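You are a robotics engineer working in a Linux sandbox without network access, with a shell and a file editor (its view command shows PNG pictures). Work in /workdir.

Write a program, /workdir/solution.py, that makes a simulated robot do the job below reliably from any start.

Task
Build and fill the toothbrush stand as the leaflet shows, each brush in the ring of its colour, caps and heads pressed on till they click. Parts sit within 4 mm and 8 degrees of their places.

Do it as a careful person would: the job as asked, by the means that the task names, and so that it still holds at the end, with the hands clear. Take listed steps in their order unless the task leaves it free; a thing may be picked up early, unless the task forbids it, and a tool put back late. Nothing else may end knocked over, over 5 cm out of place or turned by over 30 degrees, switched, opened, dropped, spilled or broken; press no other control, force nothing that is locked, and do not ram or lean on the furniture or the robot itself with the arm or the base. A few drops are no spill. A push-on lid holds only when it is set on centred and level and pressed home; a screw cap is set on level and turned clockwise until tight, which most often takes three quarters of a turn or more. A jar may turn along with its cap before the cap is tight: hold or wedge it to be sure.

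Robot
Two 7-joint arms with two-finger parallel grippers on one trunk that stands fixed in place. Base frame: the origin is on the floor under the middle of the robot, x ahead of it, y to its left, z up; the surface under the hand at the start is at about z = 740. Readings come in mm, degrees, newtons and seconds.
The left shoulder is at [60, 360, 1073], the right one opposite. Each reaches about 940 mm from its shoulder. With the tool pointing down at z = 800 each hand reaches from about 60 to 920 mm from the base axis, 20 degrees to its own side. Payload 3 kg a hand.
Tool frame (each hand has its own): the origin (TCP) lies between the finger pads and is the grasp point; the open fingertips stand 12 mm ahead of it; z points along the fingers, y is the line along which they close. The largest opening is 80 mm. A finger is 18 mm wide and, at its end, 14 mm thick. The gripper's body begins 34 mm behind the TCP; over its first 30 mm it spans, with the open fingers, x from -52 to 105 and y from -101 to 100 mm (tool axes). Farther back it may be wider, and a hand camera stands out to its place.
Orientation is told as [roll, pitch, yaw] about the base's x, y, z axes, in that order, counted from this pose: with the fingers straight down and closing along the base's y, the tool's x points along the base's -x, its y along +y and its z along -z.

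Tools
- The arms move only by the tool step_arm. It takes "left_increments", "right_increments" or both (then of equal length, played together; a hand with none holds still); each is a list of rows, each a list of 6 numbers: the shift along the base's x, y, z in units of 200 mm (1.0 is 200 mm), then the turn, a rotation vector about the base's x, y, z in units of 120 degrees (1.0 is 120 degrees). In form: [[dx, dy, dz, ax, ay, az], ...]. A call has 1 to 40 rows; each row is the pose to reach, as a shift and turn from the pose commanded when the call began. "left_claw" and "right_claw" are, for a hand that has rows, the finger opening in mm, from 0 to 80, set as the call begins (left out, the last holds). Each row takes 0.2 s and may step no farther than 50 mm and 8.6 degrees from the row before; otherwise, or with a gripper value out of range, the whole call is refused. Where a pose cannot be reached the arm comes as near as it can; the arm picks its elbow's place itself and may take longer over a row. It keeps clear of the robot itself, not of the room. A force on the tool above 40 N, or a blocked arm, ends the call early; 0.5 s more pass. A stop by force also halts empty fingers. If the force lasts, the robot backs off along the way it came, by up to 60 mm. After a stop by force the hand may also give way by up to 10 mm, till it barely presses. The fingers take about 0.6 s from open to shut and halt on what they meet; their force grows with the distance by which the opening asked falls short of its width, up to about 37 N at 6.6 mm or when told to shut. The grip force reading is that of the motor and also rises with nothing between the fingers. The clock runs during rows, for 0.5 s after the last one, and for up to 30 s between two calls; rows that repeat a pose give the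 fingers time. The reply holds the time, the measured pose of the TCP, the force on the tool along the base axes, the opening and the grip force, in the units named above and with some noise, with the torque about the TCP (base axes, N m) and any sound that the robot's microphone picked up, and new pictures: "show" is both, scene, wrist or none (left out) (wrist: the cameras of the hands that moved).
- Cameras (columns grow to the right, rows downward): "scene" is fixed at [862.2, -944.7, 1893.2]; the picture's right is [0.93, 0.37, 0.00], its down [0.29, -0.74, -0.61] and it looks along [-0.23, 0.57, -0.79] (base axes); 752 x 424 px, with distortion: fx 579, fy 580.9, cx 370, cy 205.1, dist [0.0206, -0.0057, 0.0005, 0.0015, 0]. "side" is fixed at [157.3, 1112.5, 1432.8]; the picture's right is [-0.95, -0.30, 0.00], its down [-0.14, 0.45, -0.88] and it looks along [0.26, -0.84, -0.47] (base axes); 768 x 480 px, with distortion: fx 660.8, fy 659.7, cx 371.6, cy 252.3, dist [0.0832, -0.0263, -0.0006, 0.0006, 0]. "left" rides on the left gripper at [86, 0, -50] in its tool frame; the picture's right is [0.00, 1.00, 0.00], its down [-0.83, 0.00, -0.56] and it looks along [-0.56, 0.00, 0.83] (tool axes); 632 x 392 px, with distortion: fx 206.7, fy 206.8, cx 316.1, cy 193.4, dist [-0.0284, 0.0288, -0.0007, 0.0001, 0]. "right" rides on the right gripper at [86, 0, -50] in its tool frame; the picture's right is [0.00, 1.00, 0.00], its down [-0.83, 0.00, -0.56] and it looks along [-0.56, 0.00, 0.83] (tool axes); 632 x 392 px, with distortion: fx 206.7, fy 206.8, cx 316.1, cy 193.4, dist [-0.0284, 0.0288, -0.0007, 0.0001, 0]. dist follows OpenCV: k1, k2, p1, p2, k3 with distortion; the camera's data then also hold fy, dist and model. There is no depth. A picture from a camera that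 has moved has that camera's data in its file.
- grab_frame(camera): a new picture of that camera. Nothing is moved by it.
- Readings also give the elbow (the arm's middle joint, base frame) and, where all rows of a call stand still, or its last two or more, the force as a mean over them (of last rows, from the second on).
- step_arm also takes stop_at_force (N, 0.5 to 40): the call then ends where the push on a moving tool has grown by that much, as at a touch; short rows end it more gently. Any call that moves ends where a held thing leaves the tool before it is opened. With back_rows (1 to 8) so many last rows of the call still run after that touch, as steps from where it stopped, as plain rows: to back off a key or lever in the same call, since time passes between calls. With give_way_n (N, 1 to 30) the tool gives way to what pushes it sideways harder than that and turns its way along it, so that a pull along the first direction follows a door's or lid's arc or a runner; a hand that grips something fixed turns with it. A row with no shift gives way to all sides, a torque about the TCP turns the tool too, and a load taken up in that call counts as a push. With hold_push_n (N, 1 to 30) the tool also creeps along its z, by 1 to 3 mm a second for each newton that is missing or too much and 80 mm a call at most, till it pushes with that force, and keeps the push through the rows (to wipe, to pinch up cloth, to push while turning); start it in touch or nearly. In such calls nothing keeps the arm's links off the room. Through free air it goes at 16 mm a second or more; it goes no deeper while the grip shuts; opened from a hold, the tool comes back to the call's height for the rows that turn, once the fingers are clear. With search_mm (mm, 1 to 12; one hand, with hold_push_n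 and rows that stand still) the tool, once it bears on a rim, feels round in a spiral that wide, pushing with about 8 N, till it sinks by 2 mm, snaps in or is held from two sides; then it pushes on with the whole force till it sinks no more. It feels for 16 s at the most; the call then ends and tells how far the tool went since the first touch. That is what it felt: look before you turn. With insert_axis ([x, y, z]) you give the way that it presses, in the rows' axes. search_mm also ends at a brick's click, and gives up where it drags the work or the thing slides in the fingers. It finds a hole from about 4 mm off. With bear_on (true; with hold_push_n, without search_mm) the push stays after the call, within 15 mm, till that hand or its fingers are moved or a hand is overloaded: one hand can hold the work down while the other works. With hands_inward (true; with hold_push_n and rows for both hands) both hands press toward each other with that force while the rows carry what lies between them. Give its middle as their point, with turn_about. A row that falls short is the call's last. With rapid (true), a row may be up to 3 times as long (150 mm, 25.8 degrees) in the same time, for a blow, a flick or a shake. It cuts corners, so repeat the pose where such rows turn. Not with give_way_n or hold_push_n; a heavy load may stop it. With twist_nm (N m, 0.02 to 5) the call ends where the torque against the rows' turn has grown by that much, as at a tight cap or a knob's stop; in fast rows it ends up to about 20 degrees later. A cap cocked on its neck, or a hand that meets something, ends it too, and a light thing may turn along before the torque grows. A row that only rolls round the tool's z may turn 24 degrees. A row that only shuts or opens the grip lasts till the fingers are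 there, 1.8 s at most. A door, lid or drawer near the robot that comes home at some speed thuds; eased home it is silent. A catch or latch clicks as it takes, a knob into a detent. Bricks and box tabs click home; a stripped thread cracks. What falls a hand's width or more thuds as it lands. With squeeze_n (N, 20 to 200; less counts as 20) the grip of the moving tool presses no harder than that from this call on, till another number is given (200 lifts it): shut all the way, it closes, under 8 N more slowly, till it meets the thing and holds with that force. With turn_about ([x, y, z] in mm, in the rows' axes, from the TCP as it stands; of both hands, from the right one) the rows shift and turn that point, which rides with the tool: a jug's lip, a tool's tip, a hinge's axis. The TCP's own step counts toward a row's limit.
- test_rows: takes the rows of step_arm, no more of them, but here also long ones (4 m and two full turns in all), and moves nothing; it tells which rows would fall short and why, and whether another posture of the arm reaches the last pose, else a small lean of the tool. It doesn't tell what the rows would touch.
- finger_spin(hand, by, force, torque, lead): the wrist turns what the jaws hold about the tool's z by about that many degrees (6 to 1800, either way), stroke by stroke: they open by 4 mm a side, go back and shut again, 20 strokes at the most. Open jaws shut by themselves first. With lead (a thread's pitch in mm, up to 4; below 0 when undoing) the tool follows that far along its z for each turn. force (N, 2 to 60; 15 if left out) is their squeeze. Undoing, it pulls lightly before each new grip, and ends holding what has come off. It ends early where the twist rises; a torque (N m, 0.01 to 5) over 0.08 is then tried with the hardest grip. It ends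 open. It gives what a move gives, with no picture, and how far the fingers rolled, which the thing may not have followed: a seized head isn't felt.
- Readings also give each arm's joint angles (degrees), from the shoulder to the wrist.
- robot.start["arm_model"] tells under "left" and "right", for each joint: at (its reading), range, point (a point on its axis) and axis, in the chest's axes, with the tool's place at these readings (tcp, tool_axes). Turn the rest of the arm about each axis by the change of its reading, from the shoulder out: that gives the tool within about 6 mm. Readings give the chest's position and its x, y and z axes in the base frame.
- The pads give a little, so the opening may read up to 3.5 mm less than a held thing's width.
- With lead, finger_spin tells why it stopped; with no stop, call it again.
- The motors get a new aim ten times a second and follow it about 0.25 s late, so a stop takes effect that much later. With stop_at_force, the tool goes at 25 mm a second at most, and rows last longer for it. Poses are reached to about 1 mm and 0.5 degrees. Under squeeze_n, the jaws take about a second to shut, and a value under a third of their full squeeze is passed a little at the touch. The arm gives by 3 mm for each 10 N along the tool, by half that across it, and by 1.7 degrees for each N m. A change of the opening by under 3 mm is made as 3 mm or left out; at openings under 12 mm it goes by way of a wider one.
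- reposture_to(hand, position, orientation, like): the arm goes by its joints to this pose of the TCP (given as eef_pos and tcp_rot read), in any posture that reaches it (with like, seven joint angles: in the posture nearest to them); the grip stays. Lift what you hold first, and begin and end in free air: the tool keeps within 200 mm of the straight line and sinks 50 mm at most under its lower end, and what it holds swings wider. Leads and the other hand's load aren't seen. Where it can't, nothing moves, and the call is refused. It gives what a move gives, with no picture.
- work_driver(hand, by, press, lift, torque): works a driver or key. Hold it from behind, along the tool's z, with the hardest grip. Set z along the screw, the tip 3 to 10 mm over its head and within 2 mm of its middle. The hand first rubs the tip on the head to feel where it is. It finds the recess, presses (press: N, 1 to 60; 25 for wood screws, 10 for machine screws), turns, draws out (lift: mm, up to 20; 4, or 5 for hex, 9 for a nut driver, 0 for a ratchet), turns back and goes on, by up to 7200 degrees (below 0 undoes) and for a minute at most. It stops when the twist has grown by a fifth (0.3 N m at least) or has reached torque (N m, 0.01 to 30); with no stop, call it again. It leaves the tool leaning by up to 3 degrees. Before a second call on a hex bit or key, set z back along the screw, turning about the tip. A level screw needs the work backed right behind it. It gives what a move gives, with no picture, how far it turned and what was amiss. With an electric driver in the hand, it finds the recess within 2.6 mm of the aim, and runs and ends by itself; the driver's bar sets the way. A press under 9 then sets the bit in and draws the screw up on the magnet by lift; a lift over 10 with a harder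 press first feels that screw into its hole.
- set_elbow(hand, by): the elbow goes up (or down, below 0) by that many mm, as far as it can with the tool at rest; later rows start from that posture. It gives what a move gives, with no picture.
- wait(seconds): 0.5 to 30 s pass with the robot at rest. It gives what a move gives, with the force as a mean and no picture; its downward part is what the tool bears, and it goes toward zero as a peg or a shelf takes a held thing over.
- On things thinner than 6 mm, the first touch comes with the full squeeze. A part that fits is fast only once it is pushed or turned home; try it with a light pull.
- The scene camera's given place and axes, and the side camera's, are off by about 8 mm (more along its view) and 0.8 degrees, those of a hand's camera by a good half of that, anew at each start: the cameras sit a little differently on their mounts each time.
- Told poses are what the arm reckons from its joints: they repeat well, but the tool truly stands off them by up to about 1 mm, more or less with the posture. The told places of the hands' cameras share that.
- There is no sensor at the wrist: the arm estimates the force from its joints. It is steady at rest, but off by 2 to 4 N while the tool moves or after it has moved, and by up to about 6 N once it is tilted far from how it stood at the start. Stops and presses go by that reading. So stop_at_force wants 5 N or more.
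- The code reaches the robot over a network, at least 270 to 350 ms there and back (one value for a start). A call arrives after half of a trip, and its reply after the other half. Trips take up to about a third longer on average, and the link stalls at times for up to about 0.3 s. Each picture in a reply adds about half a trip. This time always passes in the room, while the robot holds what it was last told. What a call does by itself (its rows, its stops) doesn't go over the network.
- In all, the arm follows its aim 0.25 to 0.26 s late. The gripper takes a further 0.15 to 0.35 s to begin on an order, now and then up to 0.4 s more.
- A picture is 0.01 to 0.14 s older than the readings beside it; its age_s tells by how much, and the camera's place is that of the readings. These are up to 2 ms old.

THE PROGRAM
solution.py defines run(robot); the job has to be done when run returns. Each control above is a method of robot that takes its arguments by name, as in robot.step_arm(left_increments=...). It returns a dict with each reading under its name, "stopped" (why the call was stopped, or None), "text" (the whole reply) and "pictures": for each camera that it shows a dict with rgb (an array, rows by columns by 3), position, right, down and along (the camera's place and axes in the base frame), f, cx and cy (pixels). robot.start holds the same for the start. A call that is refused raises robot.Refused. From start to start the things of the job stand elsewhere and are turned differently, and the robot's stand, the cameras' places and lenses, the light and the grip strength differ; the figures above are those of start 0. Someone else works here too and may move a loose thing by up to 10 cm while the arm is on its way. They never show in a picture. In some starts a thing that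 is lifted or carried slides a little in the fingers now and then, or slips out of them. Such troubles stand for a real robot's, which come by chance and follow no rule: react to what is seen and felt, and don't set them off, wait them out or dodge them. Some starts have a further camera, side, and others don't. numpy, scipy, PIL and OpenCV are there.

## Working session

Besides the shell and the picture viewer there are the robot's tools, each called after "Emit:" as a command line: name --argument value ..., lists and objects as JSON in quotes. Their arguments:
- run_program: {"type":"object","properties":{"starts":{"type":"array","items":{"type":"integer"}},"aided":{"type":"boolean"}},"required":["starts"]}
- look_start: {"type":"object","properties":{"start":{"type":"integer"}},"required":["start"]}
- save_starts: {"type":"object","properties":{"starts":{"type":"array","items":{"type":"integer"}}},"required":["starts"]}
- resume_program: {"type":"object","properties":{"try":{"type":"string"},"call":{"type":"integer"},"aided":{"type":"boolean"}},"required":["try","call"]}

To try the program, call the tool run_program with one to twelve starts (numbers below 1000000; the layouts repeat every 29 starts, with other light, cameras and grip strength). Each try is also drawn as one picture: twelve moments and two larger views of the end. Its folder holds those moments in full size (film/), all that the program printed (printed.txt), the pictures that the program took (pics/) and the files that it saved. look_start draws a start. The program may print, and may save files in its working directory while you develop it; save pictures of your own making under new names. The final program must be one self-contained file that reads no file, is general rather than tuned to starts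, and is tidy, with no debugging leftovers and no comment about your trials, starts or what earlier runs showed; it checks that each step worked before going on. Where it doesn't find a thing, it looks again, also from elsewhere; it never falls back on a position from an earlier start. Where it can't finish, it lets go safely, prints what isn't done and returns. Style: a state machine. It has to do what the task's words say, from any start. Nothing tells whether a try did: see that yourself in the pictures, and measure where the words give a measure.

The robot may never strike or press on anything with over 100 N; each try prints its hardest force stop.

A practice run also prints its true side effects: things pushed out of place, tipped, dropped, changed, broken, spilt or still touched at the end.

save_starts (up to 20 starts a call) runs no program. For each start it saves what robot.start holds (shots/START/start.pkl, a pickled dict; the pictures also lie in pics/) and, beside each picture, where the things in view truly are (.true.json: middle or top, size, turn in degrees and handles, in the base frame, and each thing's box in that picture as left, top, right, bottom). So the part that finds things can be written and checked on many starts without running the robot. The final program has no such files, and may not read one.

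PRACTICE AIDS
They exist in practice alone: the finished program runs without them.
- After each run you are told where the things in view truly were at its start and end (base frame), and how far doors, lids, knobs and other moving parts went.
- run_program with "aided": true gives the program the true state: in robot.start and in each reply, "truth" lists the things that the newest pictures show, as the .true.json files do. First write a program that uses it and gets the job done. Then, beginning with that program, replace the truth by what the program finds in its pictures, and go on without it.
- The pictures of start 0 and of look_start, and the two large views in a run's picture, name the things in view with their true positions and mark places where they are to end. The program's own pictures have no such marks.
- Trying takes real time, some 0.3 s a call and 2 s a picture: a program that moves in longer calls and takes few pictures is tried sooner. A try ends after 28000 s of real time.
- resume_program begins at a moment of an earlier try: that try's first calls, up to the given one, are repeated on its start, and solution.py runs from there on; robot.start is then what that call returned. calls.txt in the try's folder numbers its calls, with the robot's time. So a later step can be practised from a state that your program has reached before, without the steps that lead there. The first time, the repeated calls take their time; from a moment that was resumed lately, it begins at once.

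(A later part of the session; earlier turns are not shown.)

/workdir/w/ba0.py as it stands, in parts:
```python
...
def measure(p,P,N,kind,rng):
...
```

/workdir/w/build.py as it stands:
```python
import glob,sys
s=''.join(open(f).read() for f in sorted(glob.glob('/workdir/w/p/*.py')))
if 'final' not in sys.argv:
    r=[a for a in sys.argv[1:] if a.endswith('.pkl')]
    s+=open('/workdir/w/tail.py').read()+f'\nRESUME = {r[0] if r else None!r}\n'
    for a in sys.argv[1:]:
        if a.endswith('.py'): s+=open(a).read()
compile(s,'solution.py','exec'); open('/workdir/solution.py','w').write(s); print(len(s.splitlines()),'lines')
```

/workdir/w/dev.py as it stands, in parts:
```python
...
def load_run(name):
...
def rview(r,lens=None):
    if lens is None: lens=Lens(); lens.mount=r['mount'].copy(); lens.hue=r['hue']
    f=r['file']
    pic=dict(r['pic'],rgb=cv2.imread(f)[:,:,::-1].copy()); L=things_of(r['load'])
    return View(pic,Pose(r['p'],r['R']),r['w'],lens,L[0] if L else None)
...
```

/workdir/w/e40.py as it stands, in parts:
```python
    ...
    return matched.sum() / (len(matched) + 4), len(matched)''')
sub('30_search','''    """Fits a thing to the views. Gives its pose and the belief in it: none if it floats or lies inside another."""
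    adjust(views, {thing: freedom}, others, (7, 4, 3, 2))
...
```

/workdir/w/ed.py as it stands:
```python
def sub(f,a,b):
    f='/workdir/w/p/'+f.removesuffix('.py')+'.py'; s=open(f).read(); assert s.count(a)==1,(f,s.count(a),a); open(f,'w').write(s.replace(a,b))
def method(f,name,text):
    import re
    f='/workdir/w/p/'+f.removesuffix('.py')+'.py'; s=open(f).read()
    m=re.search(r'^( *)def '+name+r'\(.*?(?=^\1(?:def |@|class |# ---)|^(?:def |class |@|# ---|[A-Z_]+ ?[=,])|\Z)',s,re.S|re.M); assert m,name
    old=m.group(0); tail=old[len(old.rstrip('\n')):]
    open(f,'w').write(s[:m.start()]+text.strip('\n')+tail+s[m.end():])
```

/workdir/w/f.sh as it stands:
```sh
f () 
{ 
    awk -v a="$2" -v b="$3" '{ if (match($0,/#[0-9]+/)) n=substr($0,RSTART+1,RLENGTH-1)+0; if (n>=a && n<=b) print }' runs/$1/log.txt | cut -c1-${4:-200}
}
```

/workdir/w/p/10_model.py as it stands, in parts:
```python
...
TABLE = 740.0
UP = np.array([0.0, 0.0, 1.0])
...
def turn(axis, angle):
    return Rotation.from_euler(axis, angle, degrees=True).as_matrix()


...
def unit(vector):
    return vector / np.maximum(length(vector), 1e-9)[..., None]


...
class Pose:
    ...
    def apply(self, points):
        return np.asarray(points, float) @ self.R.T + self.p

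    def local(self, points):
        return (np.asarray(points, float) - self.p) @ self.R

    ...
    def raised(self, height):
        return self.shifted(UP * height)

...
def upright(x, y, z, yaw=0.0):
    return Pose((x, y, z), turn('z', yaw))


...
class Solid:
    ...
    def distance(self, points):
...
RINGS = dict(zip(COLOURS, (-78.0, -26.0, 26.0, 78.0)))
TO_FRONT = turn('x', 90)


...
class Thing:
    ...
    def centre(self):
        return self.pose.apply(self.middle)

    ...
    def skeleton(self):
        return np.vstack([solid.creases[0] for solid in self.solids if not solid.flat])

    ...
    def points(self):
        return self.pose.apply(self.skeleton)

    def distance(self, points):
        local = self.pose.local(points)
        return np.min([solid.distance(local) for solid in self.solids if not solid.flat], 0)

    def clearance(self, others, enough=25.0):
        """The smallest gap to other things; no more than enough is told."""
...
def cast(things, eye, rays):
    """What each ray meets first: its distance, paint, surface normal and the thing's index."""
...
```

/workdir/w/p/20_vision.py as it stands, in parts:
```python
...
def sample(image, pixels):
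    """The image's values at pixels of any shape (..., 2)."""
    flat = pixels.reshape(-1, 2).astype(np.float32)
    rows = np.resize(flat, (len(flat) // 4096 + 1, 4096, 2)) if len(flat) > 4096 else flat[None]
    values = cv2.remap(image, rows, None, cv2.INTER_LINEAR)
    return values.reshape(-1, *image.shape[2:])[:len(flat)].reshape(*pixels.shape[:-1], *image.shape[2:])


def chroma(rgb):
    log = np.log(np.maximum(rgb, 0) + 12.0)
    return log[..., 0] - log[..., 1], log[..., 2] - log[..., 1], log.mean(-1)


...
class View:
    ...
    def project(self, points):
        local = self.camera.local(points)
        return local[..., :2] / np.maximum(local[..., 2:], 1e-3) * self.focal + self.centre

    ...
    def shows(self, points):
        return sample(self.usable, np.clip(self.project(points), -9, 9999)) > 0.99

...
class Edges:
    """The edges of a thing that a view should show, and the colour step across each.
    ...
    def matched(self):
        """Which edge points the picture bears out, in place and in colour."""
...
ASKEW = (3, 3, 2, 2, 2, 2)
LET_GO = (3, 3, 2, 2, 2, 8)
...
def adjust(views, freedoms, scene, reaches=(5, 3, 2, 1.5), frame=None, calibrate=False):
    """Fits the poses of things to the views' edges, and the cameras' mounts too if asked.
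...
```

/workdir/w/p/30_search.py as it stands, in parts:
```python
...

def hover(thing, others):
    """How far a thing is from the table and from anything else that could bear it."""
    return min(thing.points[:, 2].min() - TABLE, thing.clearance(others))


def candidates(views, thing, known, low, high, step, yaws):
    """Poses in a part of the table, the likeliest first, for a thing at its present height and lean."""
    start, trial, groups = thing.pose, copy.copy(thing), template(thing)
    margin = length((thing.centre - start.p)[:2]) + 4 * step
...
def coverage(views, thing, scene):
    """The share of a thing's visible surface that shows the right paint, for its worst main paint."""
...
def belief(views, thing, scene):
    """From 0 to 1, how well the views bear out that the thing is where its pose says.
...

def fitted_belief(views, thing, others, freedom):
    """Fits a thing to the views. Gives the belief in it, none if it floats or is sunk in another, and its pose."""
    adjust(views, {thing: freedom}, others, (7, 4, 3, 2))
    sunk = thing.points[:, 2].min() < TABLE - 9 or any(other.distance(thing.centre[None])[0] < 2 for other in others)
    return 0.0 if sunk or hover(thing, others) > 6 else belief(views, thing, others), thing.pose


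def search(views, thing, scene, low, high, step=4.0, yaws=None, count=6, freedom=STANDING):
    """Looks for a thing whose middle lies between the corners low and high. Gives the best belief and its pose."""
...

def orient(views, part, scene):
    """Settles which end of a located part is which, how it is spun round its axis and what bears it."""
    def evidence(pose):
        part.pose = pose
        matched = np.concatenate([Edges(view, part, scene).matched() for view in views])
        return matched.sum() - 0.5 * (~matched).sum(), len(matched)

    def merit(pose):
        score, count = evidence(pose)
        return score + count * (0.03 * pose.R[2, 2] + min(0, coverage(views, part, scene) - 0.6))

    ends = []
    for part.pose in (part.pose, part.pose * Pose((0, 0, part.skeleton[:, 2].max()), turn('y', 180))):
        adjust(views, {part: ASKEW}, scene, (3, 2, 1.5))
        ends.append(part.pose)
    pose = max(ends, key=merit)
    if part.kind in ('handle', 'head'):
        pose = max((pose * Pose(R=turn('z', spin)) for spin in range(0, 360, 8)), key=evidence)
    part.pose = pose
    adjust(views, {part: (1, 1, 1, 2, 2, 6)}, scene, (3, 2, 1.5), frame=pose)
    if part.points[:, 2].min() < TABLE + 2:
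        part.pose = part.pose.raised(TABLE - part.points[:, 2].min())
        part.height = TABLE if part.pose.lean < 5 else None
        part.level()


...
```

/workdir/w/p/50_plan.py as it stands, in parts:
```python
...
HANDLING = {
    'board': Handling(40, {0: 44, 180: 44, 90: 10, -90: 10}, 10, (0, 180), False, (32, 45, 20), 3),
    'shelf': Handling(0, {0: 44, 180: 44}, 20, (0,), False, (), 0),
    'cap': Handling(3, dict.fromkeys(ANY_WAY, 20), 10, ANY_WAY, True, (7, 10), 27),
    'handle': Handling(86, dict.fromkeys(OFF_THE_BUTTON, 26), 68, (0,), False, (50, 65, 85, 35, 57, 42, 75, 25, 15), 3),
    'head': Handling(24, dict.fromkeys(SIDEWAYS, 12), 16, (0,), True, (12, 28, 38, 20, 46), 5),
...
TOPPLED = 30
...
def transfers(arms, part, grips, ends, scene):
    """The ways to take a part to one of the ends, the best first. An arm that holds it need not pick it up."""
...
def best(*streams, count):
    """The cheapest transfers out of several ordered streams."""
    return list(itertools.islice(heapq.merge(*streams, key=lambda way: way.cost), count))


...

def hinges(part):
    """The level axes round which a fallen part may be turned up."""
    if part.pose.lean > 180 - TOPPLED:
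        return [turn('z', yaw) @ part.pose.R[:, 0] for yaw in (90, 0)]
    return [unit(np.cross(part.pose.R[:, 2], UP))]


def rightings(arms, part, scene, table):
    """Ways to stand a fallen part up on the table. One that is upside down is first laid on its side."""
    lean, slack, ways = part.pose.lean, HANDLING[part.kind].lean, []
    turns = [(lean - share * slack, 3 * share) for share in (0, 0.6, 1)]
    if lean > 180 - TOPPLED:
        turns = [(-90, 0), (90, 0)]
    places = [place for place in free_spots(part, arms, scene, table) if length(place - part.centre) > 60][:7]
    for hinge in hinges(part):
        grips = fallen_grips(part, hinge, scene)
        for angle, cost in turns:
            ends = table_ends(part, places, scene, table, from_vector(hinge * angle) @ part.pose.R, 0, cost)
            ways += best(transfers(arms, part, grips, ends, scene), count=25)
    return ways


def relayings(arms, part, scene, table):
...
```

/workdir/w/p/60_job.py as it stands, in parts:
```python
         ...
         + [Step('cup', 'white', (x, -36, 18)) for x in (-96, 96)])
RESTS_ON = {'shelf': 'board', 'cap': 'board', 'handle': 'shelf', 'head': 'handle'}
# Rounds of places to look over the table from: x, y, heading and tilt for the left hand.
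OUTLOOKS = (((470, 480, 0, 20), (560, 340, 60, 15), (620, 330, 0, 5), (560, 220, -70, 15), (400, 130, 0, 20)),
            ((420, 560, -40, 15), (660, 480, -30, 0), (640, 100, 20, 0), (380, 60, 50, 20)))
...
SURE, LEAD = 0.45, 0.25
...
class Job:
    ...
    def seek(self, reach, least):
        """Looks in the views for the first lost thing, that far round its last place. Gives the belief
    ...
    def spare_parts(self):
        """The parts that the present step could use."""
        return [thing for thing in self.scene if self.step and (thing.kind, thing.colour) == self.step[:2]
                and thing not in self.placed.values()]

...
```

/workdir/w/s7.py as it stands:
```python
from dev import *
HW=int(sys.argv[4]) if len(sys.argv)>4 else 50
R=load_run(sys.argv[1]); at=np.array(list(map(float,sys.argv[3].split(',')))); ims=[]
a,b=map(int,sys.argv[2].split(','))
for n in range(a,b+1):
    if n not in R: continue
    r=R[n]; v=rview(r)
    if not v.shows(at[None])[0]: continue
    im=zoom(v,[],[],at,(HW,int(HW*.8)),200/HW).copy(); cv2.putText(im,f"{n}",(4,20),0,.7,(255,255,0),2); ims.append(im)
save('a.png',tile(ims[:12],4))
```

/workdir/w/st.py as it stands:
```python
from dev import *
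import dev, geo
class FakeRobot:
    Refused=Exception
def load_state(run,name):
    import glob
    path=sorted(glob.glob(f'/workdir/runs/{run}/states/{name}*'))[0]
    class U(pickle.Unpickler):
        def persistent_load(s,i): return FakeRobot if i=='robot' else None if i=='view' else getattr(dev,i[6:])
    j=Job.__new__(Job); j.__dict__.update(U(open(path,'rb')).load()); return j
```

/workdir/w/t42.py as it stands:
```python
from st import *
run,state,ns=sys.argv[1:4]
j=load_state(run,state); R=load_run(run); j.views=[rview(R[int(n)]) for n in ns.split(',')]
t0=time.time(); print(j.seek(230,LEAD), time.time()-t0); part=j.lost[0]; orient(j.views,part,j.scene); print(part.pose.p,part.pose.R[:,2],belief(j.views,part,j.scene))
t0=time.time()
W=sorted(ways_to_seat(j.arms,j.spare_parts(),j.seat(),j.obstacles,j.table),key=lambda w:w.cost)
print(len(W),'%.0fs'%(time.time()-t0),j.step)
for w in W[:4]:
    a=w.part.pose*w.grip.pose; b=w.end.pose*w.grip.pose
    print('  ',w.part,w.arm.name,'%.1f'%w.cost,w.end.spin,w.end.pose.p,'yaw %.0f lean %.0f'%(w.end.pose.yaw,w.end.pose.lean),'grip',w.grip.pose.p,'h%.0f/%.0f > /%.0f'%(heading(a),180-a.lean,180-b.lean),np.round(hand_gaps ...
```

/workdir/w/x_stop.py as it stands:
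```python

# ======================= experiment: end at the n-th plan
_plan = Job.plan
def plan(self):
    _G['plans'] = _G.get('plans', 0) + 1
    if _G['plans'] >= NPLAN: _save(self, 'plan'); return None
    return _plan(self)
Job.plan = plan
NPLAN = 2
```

```bash
cd /workdir/w; cp -r p p_old9; cat > t45.py <<'EOF'
from st import *
run,state,ns=sys.argv[1:4]
j=load_state(run,state); R=load_run(run); V=[rview(R[int(n)]) for n in ns.split(',')]
part=j.lost[0]; at=np.array(list(map(float,sys.argv[4].split(','))))
others=[t for t in j.scene if t is not part]
rows=[]
for axes in [np.eye(3),turn('y',180)]+[turn('z',y)@turn('y',90) for y in range(0,360,20)]:
    part.pose=Pose(at-axes@(0,0,7),axes); part.pose=part.pose.raised(TABLE-part.points[:,2].min())
    b,pose=fitted_belief(V,part,others,(6,6,1,2,2,20))
    adjust(V,{part:(3,3,1,2,2,10)},others,(3,2,1.5))
    E=[Edges(v,part,others) for v in V]; m=np.concatenate([e.matched() for e in E])
    g=np.concatenate([np.where(e.measure(2)[0],np.abs(e.measure(2)[1]),3) for e in E if len(e.points)])
    print(part.pose.apply((0,0,7)),part.pose.R[:,2],'b%.2f'%belief(V,part,others),'ev %.0f/%d'%(m.sum()-.5*(~m).sum(),len(m)),'cov %.2f'%coverage(V,part,others),'tight %.2f'%(g<.5).mean())
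EOF
python3 t45.py 036_start441 0296_find 304,306,309,312 585,519,750;  python3 t45.py 036_start441 0296_find 298,300,302 585,519,750
```

```text
[583.73 516.27 748.16] [ 0.01 -0.03  1.  ] b0.67 ev 102/174 cov 0.66 tight 0.39
[583.76 516.72 748.54] [-0.03  0.   -1.  ] b0.42 ev 64/249 cov 0.60 tight 0.27
[583.02 516.52 750.12] [ 0.91 -0.41  0.03] b0.91 ev 212/237 cov 0.74 tight 0.65
[583.62 516.52 750.54] [ 0.92  0.38 -0.02] b0.48 ev 58/255 cov 0.71 tight 0.17
[583.48 516.61 750.95] [ 0.71  0.71 -0.04] b0.60 ev 101/236 cov 0.69 tight 0.31
[583.32 516.7  750.79] [ 0.69  0.72 -0.06] b0.61 ev 106/235 cov 0.69 tight 0.31
[582.47 517.69 750.5 ] [ 0.19  0.98 -0.  ] b0.62 ev 122/243 cov 0.66 tight 0.37
[583.33 518.1  750.31] [-0.54  0.84  0.  ] b0.51 ev 64/223 cov 0.70 tight 0.30
[582.59 516.74 750.06] [-0.88  0.48 -0.01] b0.82 ev 176/236 cov 0.74 tight 0.54
[582.9  516.6  750.01] [-0.9   0.43 -0.03] b0.81 ev 173/233 cov 0.75 tight 0.61
[582.93 516.57 750.01] [-0.9   0.43 -0.04] b0.82 ev 174/233 cov 0.75 tight 0.60
[582.96 516.54 750.  ] [-0.9   0.43 -0.04] b0.81 ev 172/232 cov 0.75 tight 0.59
[585.58 517.1  749.69] [-0.98 -0.21 -0.03] b0.51 ev 65/206 cov 0.67 tight 0.24
[583.58 517.   750.99] [-0.75 -0.66  0.03] b0.61 ev 105/243 cov 0.70 tight 0.28
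[583.5  516.61 750.28] [-0.68 -0.73  0.07] b0.61 ev 102/236 cov 0.70 tight 0.29
[582.55 517.92 750.89] [-0.15 -0.99  0.03] b0.61 ev 116/245 cov 0.67 tight 0.39
[583.25 517.85 750.15] [ 0.37 -0.93 -0.03] b0.51 ev 75/237 cov 0.67 tight 0.27
[582.8  516.67 750.02] [ 0.88 -0.47  0.01] b0.86 ev 190/235 cov 0.74 tight 0.62
[583.   516.52 750.15] [ 0.91 -0.41  0.02] b0.91 ev 210/236 cov 0.74 tight 0.66
[583.03 516.51 750.13] [ 0.91 -0.41  0.03] b0.92 ev 212/236 cov 0.74 tight 0.67
[583.16 515.7  747.2 ] [-0.01 -0.01  1.  ] b0.64 ev 44/86 cov 0.72 tight 0.30
[583.4  517.09 747.42] [-0.01 -0.01 -1.  ] b0.46 ev 28/117 cov 0.68 tight 0.30
[582.5  516.7  750.87] [ 0.93 -0.37  0.01] b0.83 ev 98/123 cov 0.85 tight 0.69
[582.57 516.72 750.79] [ 0.93 -0.37  0.01] b0.83 ev 96/123 cov 0.85 tight 0.69
[583.91 516.63 749.25] [ 0.6  0.8 -0. ] b0.61 ev 62/140 cov 0.74 tight 0.29
[584.34 516.91 749.7 ] [0.43 0.9  0.  ] b0.64 ev 68/140 cov 0.76 tight 0.40
[584.28 517.05 749.46] [0.41 0.91 0.  ] b0.66 ev 72/140 cov 0.76 tight 0.39
[584.76 515.96 749.67] [-0.37  0.93 -0.01] b0.52 ev 35/113 cov 0.78 tight 0.23
[581.97 516.69 751.29] [-0.95  0.32  0.01] b0.91 ev 114/124 cov 0.83 tight 0.65
[581.82 516.71 751.35] [-0.95  0.3   0.02] b0.91 ev 112/123 cov 0.82 tight 0.67
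[581.8  516.7  751.35] [-0.95  0.3   0.02] b0.91 ev 112/123 cov 0.82 tight 0.65
[581.82 516.7  751.41] [-0.95  0.3   0.02] b0.92 ev 115/124 cov 0.82 tight 0.68
[583.67 517.21 749.17] [-0.99 -0.12 -0.01] b0.63 ev 48/99 cov 0.77 tight 0.24
[584.36 516.99 748.93] [-0.53 -0.85 -0.01] b0.74 ev 64/99 cov 0.77 tight 0.36
[584.54 516.87 749.62] [-0.43 -0.9  -0.01] b0.72 ev 63/102 cov 0.77 tight 0.44
[584.57 517.07 749.55] [-0.4  -0.91 -0.02] b0.75 ev 68/101 cov 0.77 tight 0.47
[584.36 516.09 750.38] [ 0.28 -0.96  0.01] b0.63 ev 49/103 cov 0.77 tight 0.29
[582.6  516.71 750.76] [ 0.92 -0.38  0.02] b0.82 ev 94/122 cov 0.84 tight 0.70
[582.54 516.69 750.83] [ 0.93 -0.37  0.01] b0.83 ev 96/123 cov 0.84 tight 0.72
[582.51 516.7  750.88] [ 0.93 -0.37  0.01] b0.83 ev 98/123 cov 0.85 tight 0.69
```

```bash
cd /workdir/w; cat > e1.py <<'EOF'
from ed import *
method('30_search','hover','''
def hover(thing, others):
    """How far a thing is from the table and from anything else that could bear it; a cap, from what is under it."""
    bottom = thing.points[:, 2].min()
    if thing.kind == 'cap':
        return cast(others, thing.centre, -UP[None])[0][0] - (thing.centre[2] - bottom)
    return min(bottom - TABLE, thing.clearance(others))
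''')
method('30_search','fitted_belief','''
def fitted_belief(views, thing, others, freedom):
    """Fits a thing to the views. Gives the belief in it, none if it floats or is sunk in another, and its pose."""
    adjust(views, {thing: freedom}, others, (7, 4, 3, 2))
    sunk = thing.points[:, 2].min() < TABLE - 9 or any(
        other.distance(thing.centre[None])[0] < 2 for other in others if other.kind != RESTS_ON.get(thing.kind))
    return 0.0 if sunk or hover(thing, others) > 6 else belief(views, thing, others), thing.pose
''')
sub('60_job',"RESTS_ON = {'shelf': 'board', 'cap': 'board', 'handle': 'shelf', 'head': 'handle'}\n","")
sub('10_model',"TO_FRONT = turn('x', 90)\n","RESTS_ON = {'shelf': 'board', 'cap': 'board', 'handle': 'shelf', 'head': 'handle'}\nTO_FRONT = turn('x', 90)\n")
sub('30_search','''    ends = []
    for part.pose in (part.pose, part.pose * Pose((0, 0, part.skeleton[:, 2].max()), turn('y', 180))):
        adjust(views, {part: ASKEW}, scene, (3, 2, 1.5))
        ends.append(part.pose)
''','''    ends = []
    for part.pose in lookalikes(part):
        adjust(views, {part: LET_GO}, scene, (5, 3, 2, 1.5) if part.kind == 'cap' else (3, 2, 1.5))
        ends.append(part.pose)
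''')
sub('30_search','''def orient(views''','''def lookalikes(part):
    """A part's pose and those that may be mistaken for it: end for end and, of a cap, standing or lying any way."""
    half = UP * part.skeleton[:, 2].max() / 2
    turns = [part.pose.R, part.pose.R @ turn('y', 180)]
    if part.kind == 'cap':
        turns += [np.eye(3), turn('y', 180)] + [turn('yz', (90, yaw)) for yaw in range(0, 360, 30)]
    return [Pose(part.pose.apply(half) - axes @ half, axes) for axes in turns]


def orient(views''')
method('50_plan','hinges','''
def hinges(part):
    """The level axes round which a fallen part may be turned up."""
    if part.pose.lean > 180 - TOPPLED:
        return [turn('z', yaw) @ part.pose.R[:, 1] for yaw in range(0, 180, 30) if yaw in HANDLING[part.kind].widths]
    return [unit(np.cross(part.pose.R[:, 2], UP))]
''')
sub('50_plan','''    turns = [(lean - share * slack, 3 * share) for share in (0, 0.6, 1)]
    if lean > 180 - TOPPLED:
        turns = [(-90, 0), (90, 0)]
''','''    turns = [(angle - np.sign(angle) * share * slack, 3 * share) for share in (0, 0.6, 1)
             for angle in ((-90, 90) if lean > 180 - TOPPLED else (lean,))]
''')
EOF
python3 e1.py; python3 t42.py 036_start441 0296_find 298,300,302;  python3 t42.py 036_start441 0296_find 304,306,309,312; cat t23.py; time python3 t23.py 035_start440:0205_plan
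```

```text
0.9 3.162231206893921
[588.52 514.28 749.83] [-0.94  0.33  0.02] 0.9180327868852459
50 22s Step(kind='cap', colour='white', place=(122, 40, 76))
   cap left 7.5 None [460.    85.   744.33] yaw 161 lean 27 grip [-7.88  0.01 14.18] h-19/27 > /35 [17.3  2.8]
   cap left 7.5 None [460.    85.   744.33] yaw -169 lean 27 grip [-7.88  0.01 14.18] h-19/27 > /35 [17.3  2.8]
   cap left 7.6 None [460.    85.   744.33] yaw 131 lean 27 grip [-7.88  0.01 14.18] h-19/27 > /35 [17.3  2.8]
   cap left 7.7 None [460.    85.   744.33] yaw -139 lean 27 grip [-7.88  0.01 14.18] h-19/27 > /35 [17.3  2.8]
0.8155737704918032 2.6278815269470215
[576.62 519.25 749.63] [ 0.92 -0.39  0.03] 0.9208333333333333
50 14s Step(kind='cap', colour='white', place=(122, 40, 76))
   cap left 6.0 None [460.    85.   744.34] yaw -113 lean 27 grip [-8.01 -0.04 16.19] h-23/36 > /25 [24.8  2.8]
   cap left 6.2 None [460.    85.   744.34] yaw -173 lean 27 grip [-8.01 -0.04 15.55] h-23/33 > /28 [25.   2.8]
   cap left 6.2 None [460.    85.   744.34] yaw -173 lean 27 grip [-8.01 -0.04 16.19] h-23/36 > /25 [24.8  2.8]
   cap left 6.3 None [460.    85.   744.34] yaw 157 lean 27 grip [-8.01 -0.04 15.55] h-23/33 > /28 [25.   2.8]
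from st import *
for a in sys.argv[1:]:
    j=load_state(*a.split(':')); t0=time.time()
    for t in j.base.group: t.level()
    W=sorted(ways_to_seat(j.arms,j.spare_parts(),j.seat(),j.obstacles,j.table),key=lambda w:w.cost)
    print(a,len(W),'%.0fs'%(time.time()-t0),j.step)
    for w in W[:4]:
        a=w.part.pose*w.grip.pose; b=w.end.pose*w.grip.pose
        print('  ',w.part,w.arm.name,'%.1f'%w.cost,w.end.spin,w.end.pose.p,'yaw %.0f lean %.0f'%(w.end.pose.yaw,w.end.pose.lean),'grip',w.grip.pose.p,'h%.0f/%.0f > /%.0f'%(heading(a),180-a.lean,180-b.lean),'spare %.0f %.0f'%(w.arm.posture(a).spare,w.arm.posture(b).spare),np.round(hand_gaps(a,w.opening,[t for t in j.obstacles if t is not w.part]),1))
035_start440:0205_plan 525 222s Step(kind='cap', colour='white', place=(122, 40, 76))
   cap right 8.4 None [ 430.   -105.    755.28] yaw 157 lean 117 grip [-5.48  4.04 -3.32] h30/33 > /30 spare 194 311 [18.1  2.8]
   cap right 8.5 None [490.  135.  755.6] yaw -24 lean 119 grip [-3.45  0.65 -2.98] h180/21 > /42 spare 248 127 [14.9  2.8]
   cap right 8.5 None [490.  135.  755.6] yaw -54 lean 119 grip [-3.45  0.65 -2.98] h180/21 > /42 spare 248 68 [14.9  2.8]
   cap right 8.5 None [ 430.   -105.    755.28] yaw -173 lean 117 grip [-5.48  4.04 -3.32] h30/33 > /30 spare 194 278 [18.1  2.8]
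real	3m42.370s
user	3m42.466s
sys	0m0.044s
```

```bash
cd /workdir/w; cat > e1.py <<'EOF'
from ed import *
sub('30_search',"adjust(views, {part: LET_GO}, scene, (5, 3, 2, 1.5) if part.kind == 'cap' else (3, 2, 1.5))","adjust(views, {part: LET_GO}, scene)")
sub('50_plan','''            ways += best(transfers(arms, part, grips, ends, scene), count=25)
''','''            ways += best(transfers(arms, part, grips, ends, scene), count=25)
        if any(way.cost < 15 for way in ways):
            break
''')
EOF
python3 e1.py; time python3 t23.py 035_start440:0205_plan; ls ../runs/035_start440/states | tr '\n' ' '; sed -i 's/^NPLAN = .*/NPLAN = 5/' x_stop.py; python3 build.py x_stop.py /workdir/runs/035_start440/states/0205_plan.pkl
```

```text
035_start440:0205_plan 100 42s Step(kind='cap', colour='white', place=(122, 40, 76))
   cap right 8.5 None [490.  135.  755.6] yaw -24 lean 119 grip [-3.45  0.65 -2.98] h180/21 > /42 spare 248 127 [14.9  2.8]
   cap right 8.5 None [490.  135.  755.6] yaw -54 lean 119 grip [-3.45  0.65 -2.98] h180/21 > /42 spare 248 68 [14.9  2.8]
   cap right 8.7 None [490.  135.  755.6] yaw -54 lean 119 grip [-2.8   0.63 -2.73] h180/18 > /45 spare 259 61 [19.1  2.8]
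   cap right 8.9 None [490.  135.  755.6] yaw -24 lean 119 grip [-2.8   0.63 -2.73] h180/18 > /45 spare 259 124 [19.1  2.8]
0035_plan.pkl 0045_carry.pkl 0053_plan.pkl 0064_slipped.pkl 0066_find.pkl 0081_plan.pkl 0088_carry.pkl 0103_plan.pkl 0113_carry.pkl 0123_plan.pkl 0130_carry.pkl 0140_plan.pkl 0147_carry.pkl 0158_plan.pkl 0167_slipped.pkl 0169_find.pkl 0183_plan.pkl 0190_carry.pkl 0205_plan.pkl 0212_carry.pkl 0226_plan.pkl 0234_carry.pkl 0248_plan.pkl 0255_carry.pkl 0267_plan.pkl 0274_carry.pkl 0288_plan.pkl 0295_carry.pkl 0307_plan.pkl 0315_carry.pkl 0327_plan.pkl 0335_carry.pkl 0347_plan.pkl 0355_carry.pkl 0367_plan.pkl 0374_carry.pkl 0389_plan.pkl 0397_carry.pkl 0409_plan.pkl 0416_carry.pkl 0430_plan.pkl 0439_carry.pkl 0453_plan.pkl 0461_carry.pkl 0474_plan.pkl 0482_carry.pkl 0495_plan.pkl 0502_carry.pkl 0518_plan.pkl 0526_carry.pkl 0538_plan.pkl 0546_carry.pkl 0558_plan.pkl 2219 lines
real	0m42.522s
user	0m42.626s
sys	0m0.068s
```

Emit:
resume_program --try "035_start440" --call 205 --aided true

```text
start 440: the program ran to its end; ended at 909 s after 96 calls; force stops 0; side effects: none; picture: runs/037_start440/film.png
truly, at the start (base frame, mm): bamboo base middle [649.0, 53.0, 753.0], turned 45.0 degrees; side board middle [496.0, 327.0, 784.0], turned -106.0 degrees; rinsing cup middle [442.0, -12.0, 775.0], turned -119.0 degrees; side board middle [479.0, 269.0, 784.0], turned -106.0 degrees; rinsing cup middle [476.0, 447.0, 775.0], turned 35.0 degrees; brush shelf middle [689.0, 385.0, 762.0], turned -98.0 degrees; pink brush handle middle [731.0, -297.0, 810.0], turned -91.0 degrees; green brush handle middle [732.0, -197.0, 810.0], turned -91.0 degrees; blue brush handle middle [731.0, -347.0, 810.0], turned -91.0 degrees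; orange brush handle middle [732.0, -247.0, 810.0], turned -91.0 degrees; toothpaste dispenser middle [591.0, -266.0, 789.0], turned -107.0 degrees; sand timer middle [559.0, -322.0, 774.0], turned -25.0 degrees; pin cap middle [762.0, 295.0, 747.0], turned -10.0 degrees; pin cap middle [594.0, 437.0, 747.0], turned 116.0 degrees; pink brush head middle [681.0, -246.0, 778.0], turned -91.0 degrees; green brush head middle [680.0, -346.0, 778.0], turned -91.0 degrees
truly, at the end (base frame, mm): bamboo base middle [649.0, 53.0, 753.0], turned 45.0 degrees; side board middle [707.0, 168.0, 787.0], turned 45.0 degrees; rinsing cup middle [442.0, -12.0, 775.0], turned -119.0 degrees; side board middle [535.0, -5.0, 787.0], turned -134.0 degrees; rinsing cup middle [476.0, 447.0, 775.0], turned 35.0 degrees; brush shelf middle [621.0, 82.0, 811.0], turned 45.0 degrees; pink brush handle middle [731.0, -297.0, 810.0], turned -91.0 degrees; green brush handle middle [732.0, -197.0, 810.0], turned -91.0 degrees; blue brush handle middle [731.0, -347.0, 810.0], turned -91.0 degrees; orange brush handle middle [732.0, -247.0, 810.0], turned -91.0 degrees; toothpaste dispenser middle [591.0, -266.0, 789.0], turned -107.0 degrees; sand timer middle [559.0, -322.0, 774.0], turned -25.0 degrees; pin cap middle [535.0, -5.0, 823.0], turned -4.0 degrees; pin cap middle [492.0, 128.0, 747.0], turned -69.0 degrees; pink brush head middle [681.0, -246.0, 778.0], turned -91.0 degrees; green brush head middle [680.0, -346.0, 778.0], turned -91.0 degrees
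plan #205 cap ; plan #228 cap ; plan #254 cap ; plan #278 cap ; | placed 4 calls 301 cpu 158
```

```bash
cd /workdir; . w/f.sh; f 037_start440 205 301 190 | grep -v "^   #" | grep -v "  search" | head -90
```

```text
== plan #205 ('cap', 'white', 122) 
== approach #206 ('cap', 'white', 122) cap right cost 8.5 spin None end [490.  135.  755.6] tilt 21>42
  fit cap v1 d(tool)[1.05, -0.63, -1.83] r[ 0.2 -1.2 -0.2] -> [ 491.5 -164.1  756. ] y-102.8 l174.9 q0.67/66 c0.49
  fit cap v2 d(tool)[-0.36, 0.12, 1.22] r[-1.7  0.1  0.6] -> [ 490.7 -164.3  755.1] y-70.9 l176.1 q0.80/125 c0.39
== grasp #208 ('cap', 'white', 122) 
  fit cap v1 d(tool)[0.12, 0.53, 0.27] r[-1.3  0.9  0.5] -> [ 490.8 -164.8  754.8] y-41.3 l177.5 q0.93/63 c0.44
  fit cap v3 d(tool)[-0.2, -0.26, -0.01] r[-0.8  0.   0.3] -> [ 490.6 -164.5  754.8] y2.0 l177.7 q0.88/187 c0.40
  fit cap v1 d(tool)[0.01, -0.4, 0.0] r[ 0.  0. -0.] -> [ 490.6 -164.1  754.8] y0.4 l177.7 q0.85/37 c0.36
== carry #212 ('cap', 'white', 122) 
== lower #214 ('cap', 'white', 122) height 14.3 err(tool) [ -0.2  -0.8 -14.3] heard False
== release #215 ('cap', 'white', 122) height -0.5 err(tool) [-0.  -0.2  0.5] heard False
== verify #216 ('cap', 'white', 122) 
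== examine #218 ('cap', 'white', 122) cap [490.  135.  755.6] y-23.9 l118.9
  locate cap 0.75 [490.1 137.8 741.8] y-2.3 l5.5
  orient cap [495.7 134.6 750.3] y143.9 l91.1 centre [492.8 136.6 750.2] axis [-0.81, 0.59, -0.02] b0.89
== next_step #228 ('cap', 'white', 122) 
== plan #228 ('cap', 'white', 122) 
== approach #231 ('cap', 'white', 122) cap right cost 7.2 spin None end [430.  195.  744.3] tilt 36>28
  fit cap v1 d(tool)[-0.07, -0.48, -0.81] r[ 0.8  0.  -1.2] -> [495.5 135.3 750.9] y145.4 l91.2 q0.77/65 c0.90
  fit cap v2 d(tool)[2.04, 0.04, -1.46] r[ 0.6  1.5 -0.9] -> [496.1 134.8 753.3] y146.6 l92.6 q0.73/146 c0.86
== grasp #234 ('cap', 'white', 122) 
  fit cap v1 d(tool)[0.45, 0.27, 0.31] r[ 0.3 -0.8 -0.5] -> [496.4 134.3 753.3] y147.2 l91.9 q0.75/76 c0.68
  fit cap v3 d(tool)[-0.61, -0.25, 0.05] r[ 0.4  1.5 -0.5] -> [496.2 134.7 752.9] y147.8 l93.4 q0.72/223 c0.78
  fit cap v1 d(tool)[0.05, 0.64, 0.01] r[ 0.   0.  -0.1] -> [495.9 134.2 753. ] y147.9 l93.4 q0.56/57 c0.55
== carry #238 ('cap', 'white', 122) 
== lower #240 ('cap', 'white', 122) height 14.1 err(tool) [ -0.2   0.3 -14.1] heard False
== release #241 ('cap', 'white', 122) height 0.7 err(tool) [ 0.2  0.2 -0.7] heard False
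== verify #242 ('cap', 'white', 122) 
== examine #244 ('cap', 'white', 122) cap [430.  195.  744.3] y143.9 l27.0
  locate cap 0.78 [430.3 194.6 755.5] y-13.3 l176.2
  orient cap [430.3 194.7 754.4] y26.2 l177.4 centre [430.1 194.6 751. ] axis [-0.04, -0.01, -1.0] b0.78
== next_step #254 ('cap', 'white', 122) 
== plan #254 ('cap', 'white', 122) 
== approach #255 ('cap', 'white', 122) cap left cost 7.5 spin None end [ 490.  -165.   755.7] tilt 27>36
  fit cap v1 d(tool)[0.02, 0.54, -1.58] r[ 0.3 -1.  -0.1] -> [431.  194.1 755.8] y9.4 l176.5 q0.81/63 c0.46
  fit cap v2 d(tool)[-0.32, 0.38, 1.04] r[ 0.1 -0.1 -0.1] -> [430.3 193.8 755.1] y4.3 l176.4 q0.87/125 c0.44
== grasp #257 ('cap', 'white', 122) 
  fit cap v1 d(tool)[0.47, 0.32, 0.01] r[-0.   1.4 -0. ] -> [430.7 193.5 754.8] y7.3 l177.8 q0.93/63 c0.51
  fit cap v3 d(tool)[-0.62, -0.07, 0.39] r[ 0.  -0.4  0. ] -> [429.9 193.5 754.8] y6.2 l177.4 q0.88/187 c0.47
  fit cap v1 d(tool)[0.03, -0.01, 0.0] r[ 0.  0. -0.] -> [430.  193.5 754.8] y5.3 l177.4 q0.90/36 c0.50
== carry #261 ('cap', 'white', 122) 
== lower #263 ('cap', 'white', 122) height 13.5 err(tool) [  0.2  -0.4 -13.5] heard False
== release #264 ('cap', 'white', 122) height -1.5 err(tool) [-0.6  0.2  1.5] heard False
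== verify #265 ('cap', 'white', 122) 
== examine #267 ('cap', 'white', 122) cap [ 490.  -165.   755.7] y-0.4 l119.5
  locate cap 0.83 [ 494.3 -162.4  750.2] y-179.3 l88.4
  orient cap [ 480.6 -162.5  750.7] y179.5 l92.4 centre [ 484.1 -162.5  750.5] axis [1.0, -0.01, -0.04] b0.84
== next_step #278 ('cap', 'white', 122) 
== plan #278 ('cap', 'white', 122) 
== approach #280 ('cap', 'white', 122) cap right cost 8.5 spin None end [490.  135.  744.3] tilt 21>44
  fit cap v1 d(tool)[0.46, 0.08, -1.08] r[ 0.2 -0.6  0.6] -> [ 481.4 -162.6  751.5] y178.8 l93.0 q0.84/52 c0.49
  fit cap v2 d(tool)[0.1, -0.07, -0.09] r[ 0.3 -0.2  0.9] -> [ 481.5 -162.5  751.6] y177.8 l93.2 q0.90/106 c0.37
== grasp #282 ('cap', 'white', 122) 
  fit cap v1 d(tool)[0.66, -0.04, -0.1] r[0.2 0.4 0.2] -> [ 482.2 -162.5  751.4] y177.6 l92.9 q0.89/51 c0.58
  fit cap v3 d(tool)[-0.72, -0.02, 0.3] r[-0.  -0.1 -0. ] -> [ 481.4 -162.5  751.4] y177.6 l92.9 q0.94/157 c0.44
  fit cap v1 d(tool)[-0.02, 0.34, -0.0] r[ 0. -0.  0.] -> [ 481.4 -162.8  751.4] y177.6 l92.9 q0.79/24 c0.13
== carry #286 ('cap', 'white', 122) 
== lower #288 ('cap', 'white', 122) height 14.6 err(tool) [  0.3  -0.2 -14.6] heard False
== release #289 ('cap', 'white', 122) height -0.1 err(tool) [-0.1  0.7  0.1] heard False
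== verify #290 ('cap', 'white', 122) 
== examine #292 ('cap', 'white', 122) cap [490.  135.  744.3] y119.5 l27.0
  locate cap 0.95 [492.  128.1 740.6] y-0.1 l1.6
  orient cap [492.  128.1 740. ] y-0.0 l0.0 centre [492.  128.1 743.5] axis [0.0, -0.0, 1.0] b0.95
== next_step #301 ('cap', 'white', 122) 
```

```bash
cd /workdir/w; python3 s7.py 037_start440 219,234 491,138,750 20; cp a.png b.png; python3 s7.py 037_start440 245,257 430,194,750 20; cp a.png c.png;  python3 s7.py 037_start440 268,282 487,-162,750 20; python3 -c "
import cv2,numpy as np
a=[cv2.imread(f) for f in ('b.png','c.png','a.png')]
cv2.imwrite('a.png',cv2.resize(np.vstack(a),None,fx=.7,fy=.7,interpolation=cv2.INTER_AREA))"
```

```text
(no output)
```

View /workdir/w/a.png

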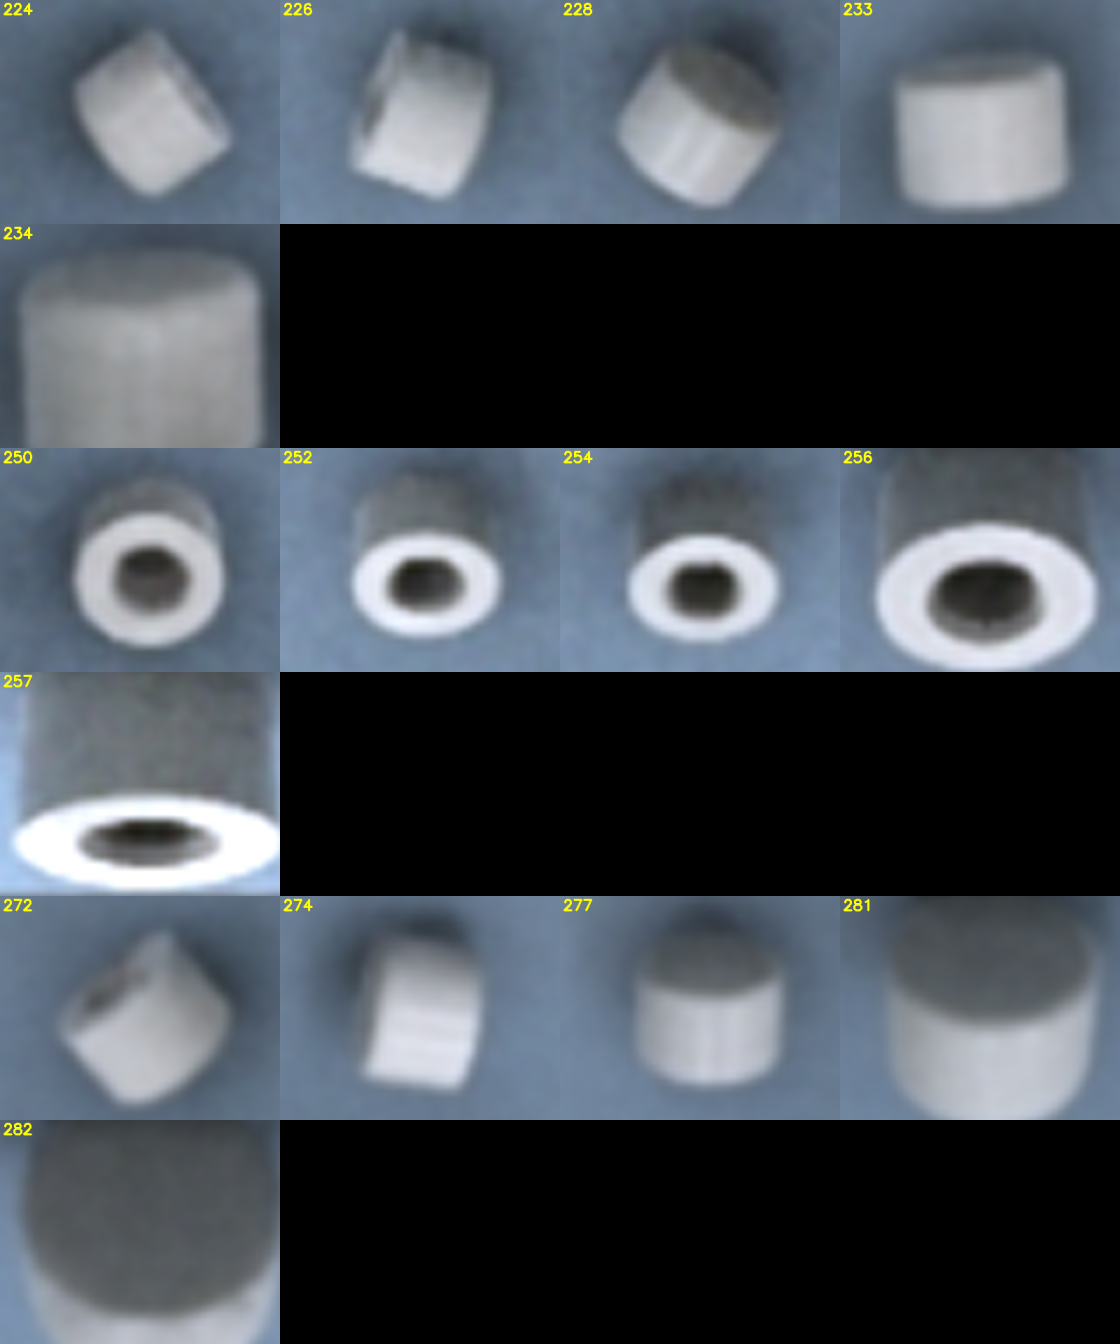

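```bash
cd /workdir/w; cat > t46.py <<'EOF'
from st import *
def hollowness(views, pose):
    total = 0.0; rows=[]
    for view in views:
        way = unit(pose.local(view.eye))
        points = pose.apply(np.outer((-7, 7, -2, 0, 2), unit(np.cross(way, UP))))
        if way[2] < -0.15 and view.shows(points).all():
            light = chroma(sample(view.image, view.project(points)))[2]
            total -= way[2] * (light[:2].mean() - light[2:].mean() - 0.08); rows.append((round(-way[2],2),round(float(light[:2].mean() - light[2:].mean()),2)))
    return round(total,2),rows
for run,state,ns,at in [('036_start441','0296_find',(298,300,302),(583,517)),('036_start441','0296_find',(304,306,309,312),(583,517)),('036_start441','0296_find',range(329,337),(583,517)),
    ('037_start440','0228_plan',(224,226,228),(491,138)),('037_start440','0254_plan',(250,252,254),(430,194)),('037_start440','0278_plan',(272,274,277),(487,-162)),('037_start440','0301_plan',range(293,302),(492,128))]:
    j=load_state(run,state); R=load_run(run); V=[rview(R[n]) for n in ns if n in R]
    part=j.spare_parts()[0]; j.lost=[part]; part.pose=upright(*at,TABLE); j.views=V
    j.seek(60,LEAD); orient(V,part,j.scene)
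    print(run,len(V),part.pose.p,part.pose.R[:,2],'b%.2f'%belief(V,part,j.scene),[hollowness(V,p) for p in lookalikes(part)[:2]])
EOF
python3 t46.py
```

```text
036_start441 3 [588.3  514.18 751.82] [-0.94  0.33  0.03] b0.92 [(0.0, []), (np.float64(0.0), [(np.float64(0.38), 0.09)])]
036_start441 4 [576.62 519.23 749.62] [ 0.92 -0.39  0.03] b0.92 [(np.float64(0.06), [(np.float64(0.52), 0.2)]), (np.float64(-0.07), [(np.float64(0.23), 0.02), (np.float64(0.41), -0.06)])]
036_start441 4 [580.93 525.12 749.87] [ 0.62 -0.78  0.01] b0.92 [(np.float64(0.22), [(np.float64(0.69), 0.4)]), (np.float64(-0.02), [(np.float64(0.48), 0.04)])]
037_start440 3 [484.23 142.56 749.87] [ 0.84 -0.54  0.01] b0.86 [(np.float64(-0.01), [(np.float64(0.2), -0.0), (np.float64(0.21), 0.11)]), (np.float64(-0.02), [(np.float64(0.38), 0.03)])]
037_start440 3 [430.41 194.52 754.76] [-0.08  0.   -1.  ] b0.73 [(np.float64(2.52), [(np.float64(0.84), 0.86), (np.float64(0.72), 1.28), (np.float64(0.76), 1.42)]), (0.0, [])]
037_start440 3 [ 494.48 -162.59  749.69] [-1.    0.01  0.03] b0.79 [(np.float64(-0.04), [(np.float64(0.44), -0.0)]), (np.float64(0.03), [(np.float64(0.32), 0.19)])]
037_start440 3 [491.94 128.09 740.  ] [0. 0. 1.] b0.95 [(0.0, []), (np.float64(-0.19), [(np.float64(0.88), 0.0), (np.float64(0.69), 0.04), (np.float64(0.88), -0.02)])]
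```

```bash
cd /workdir/w; awk 'length>120' p/*; python3 build.py
```

```text
2210 lines
```

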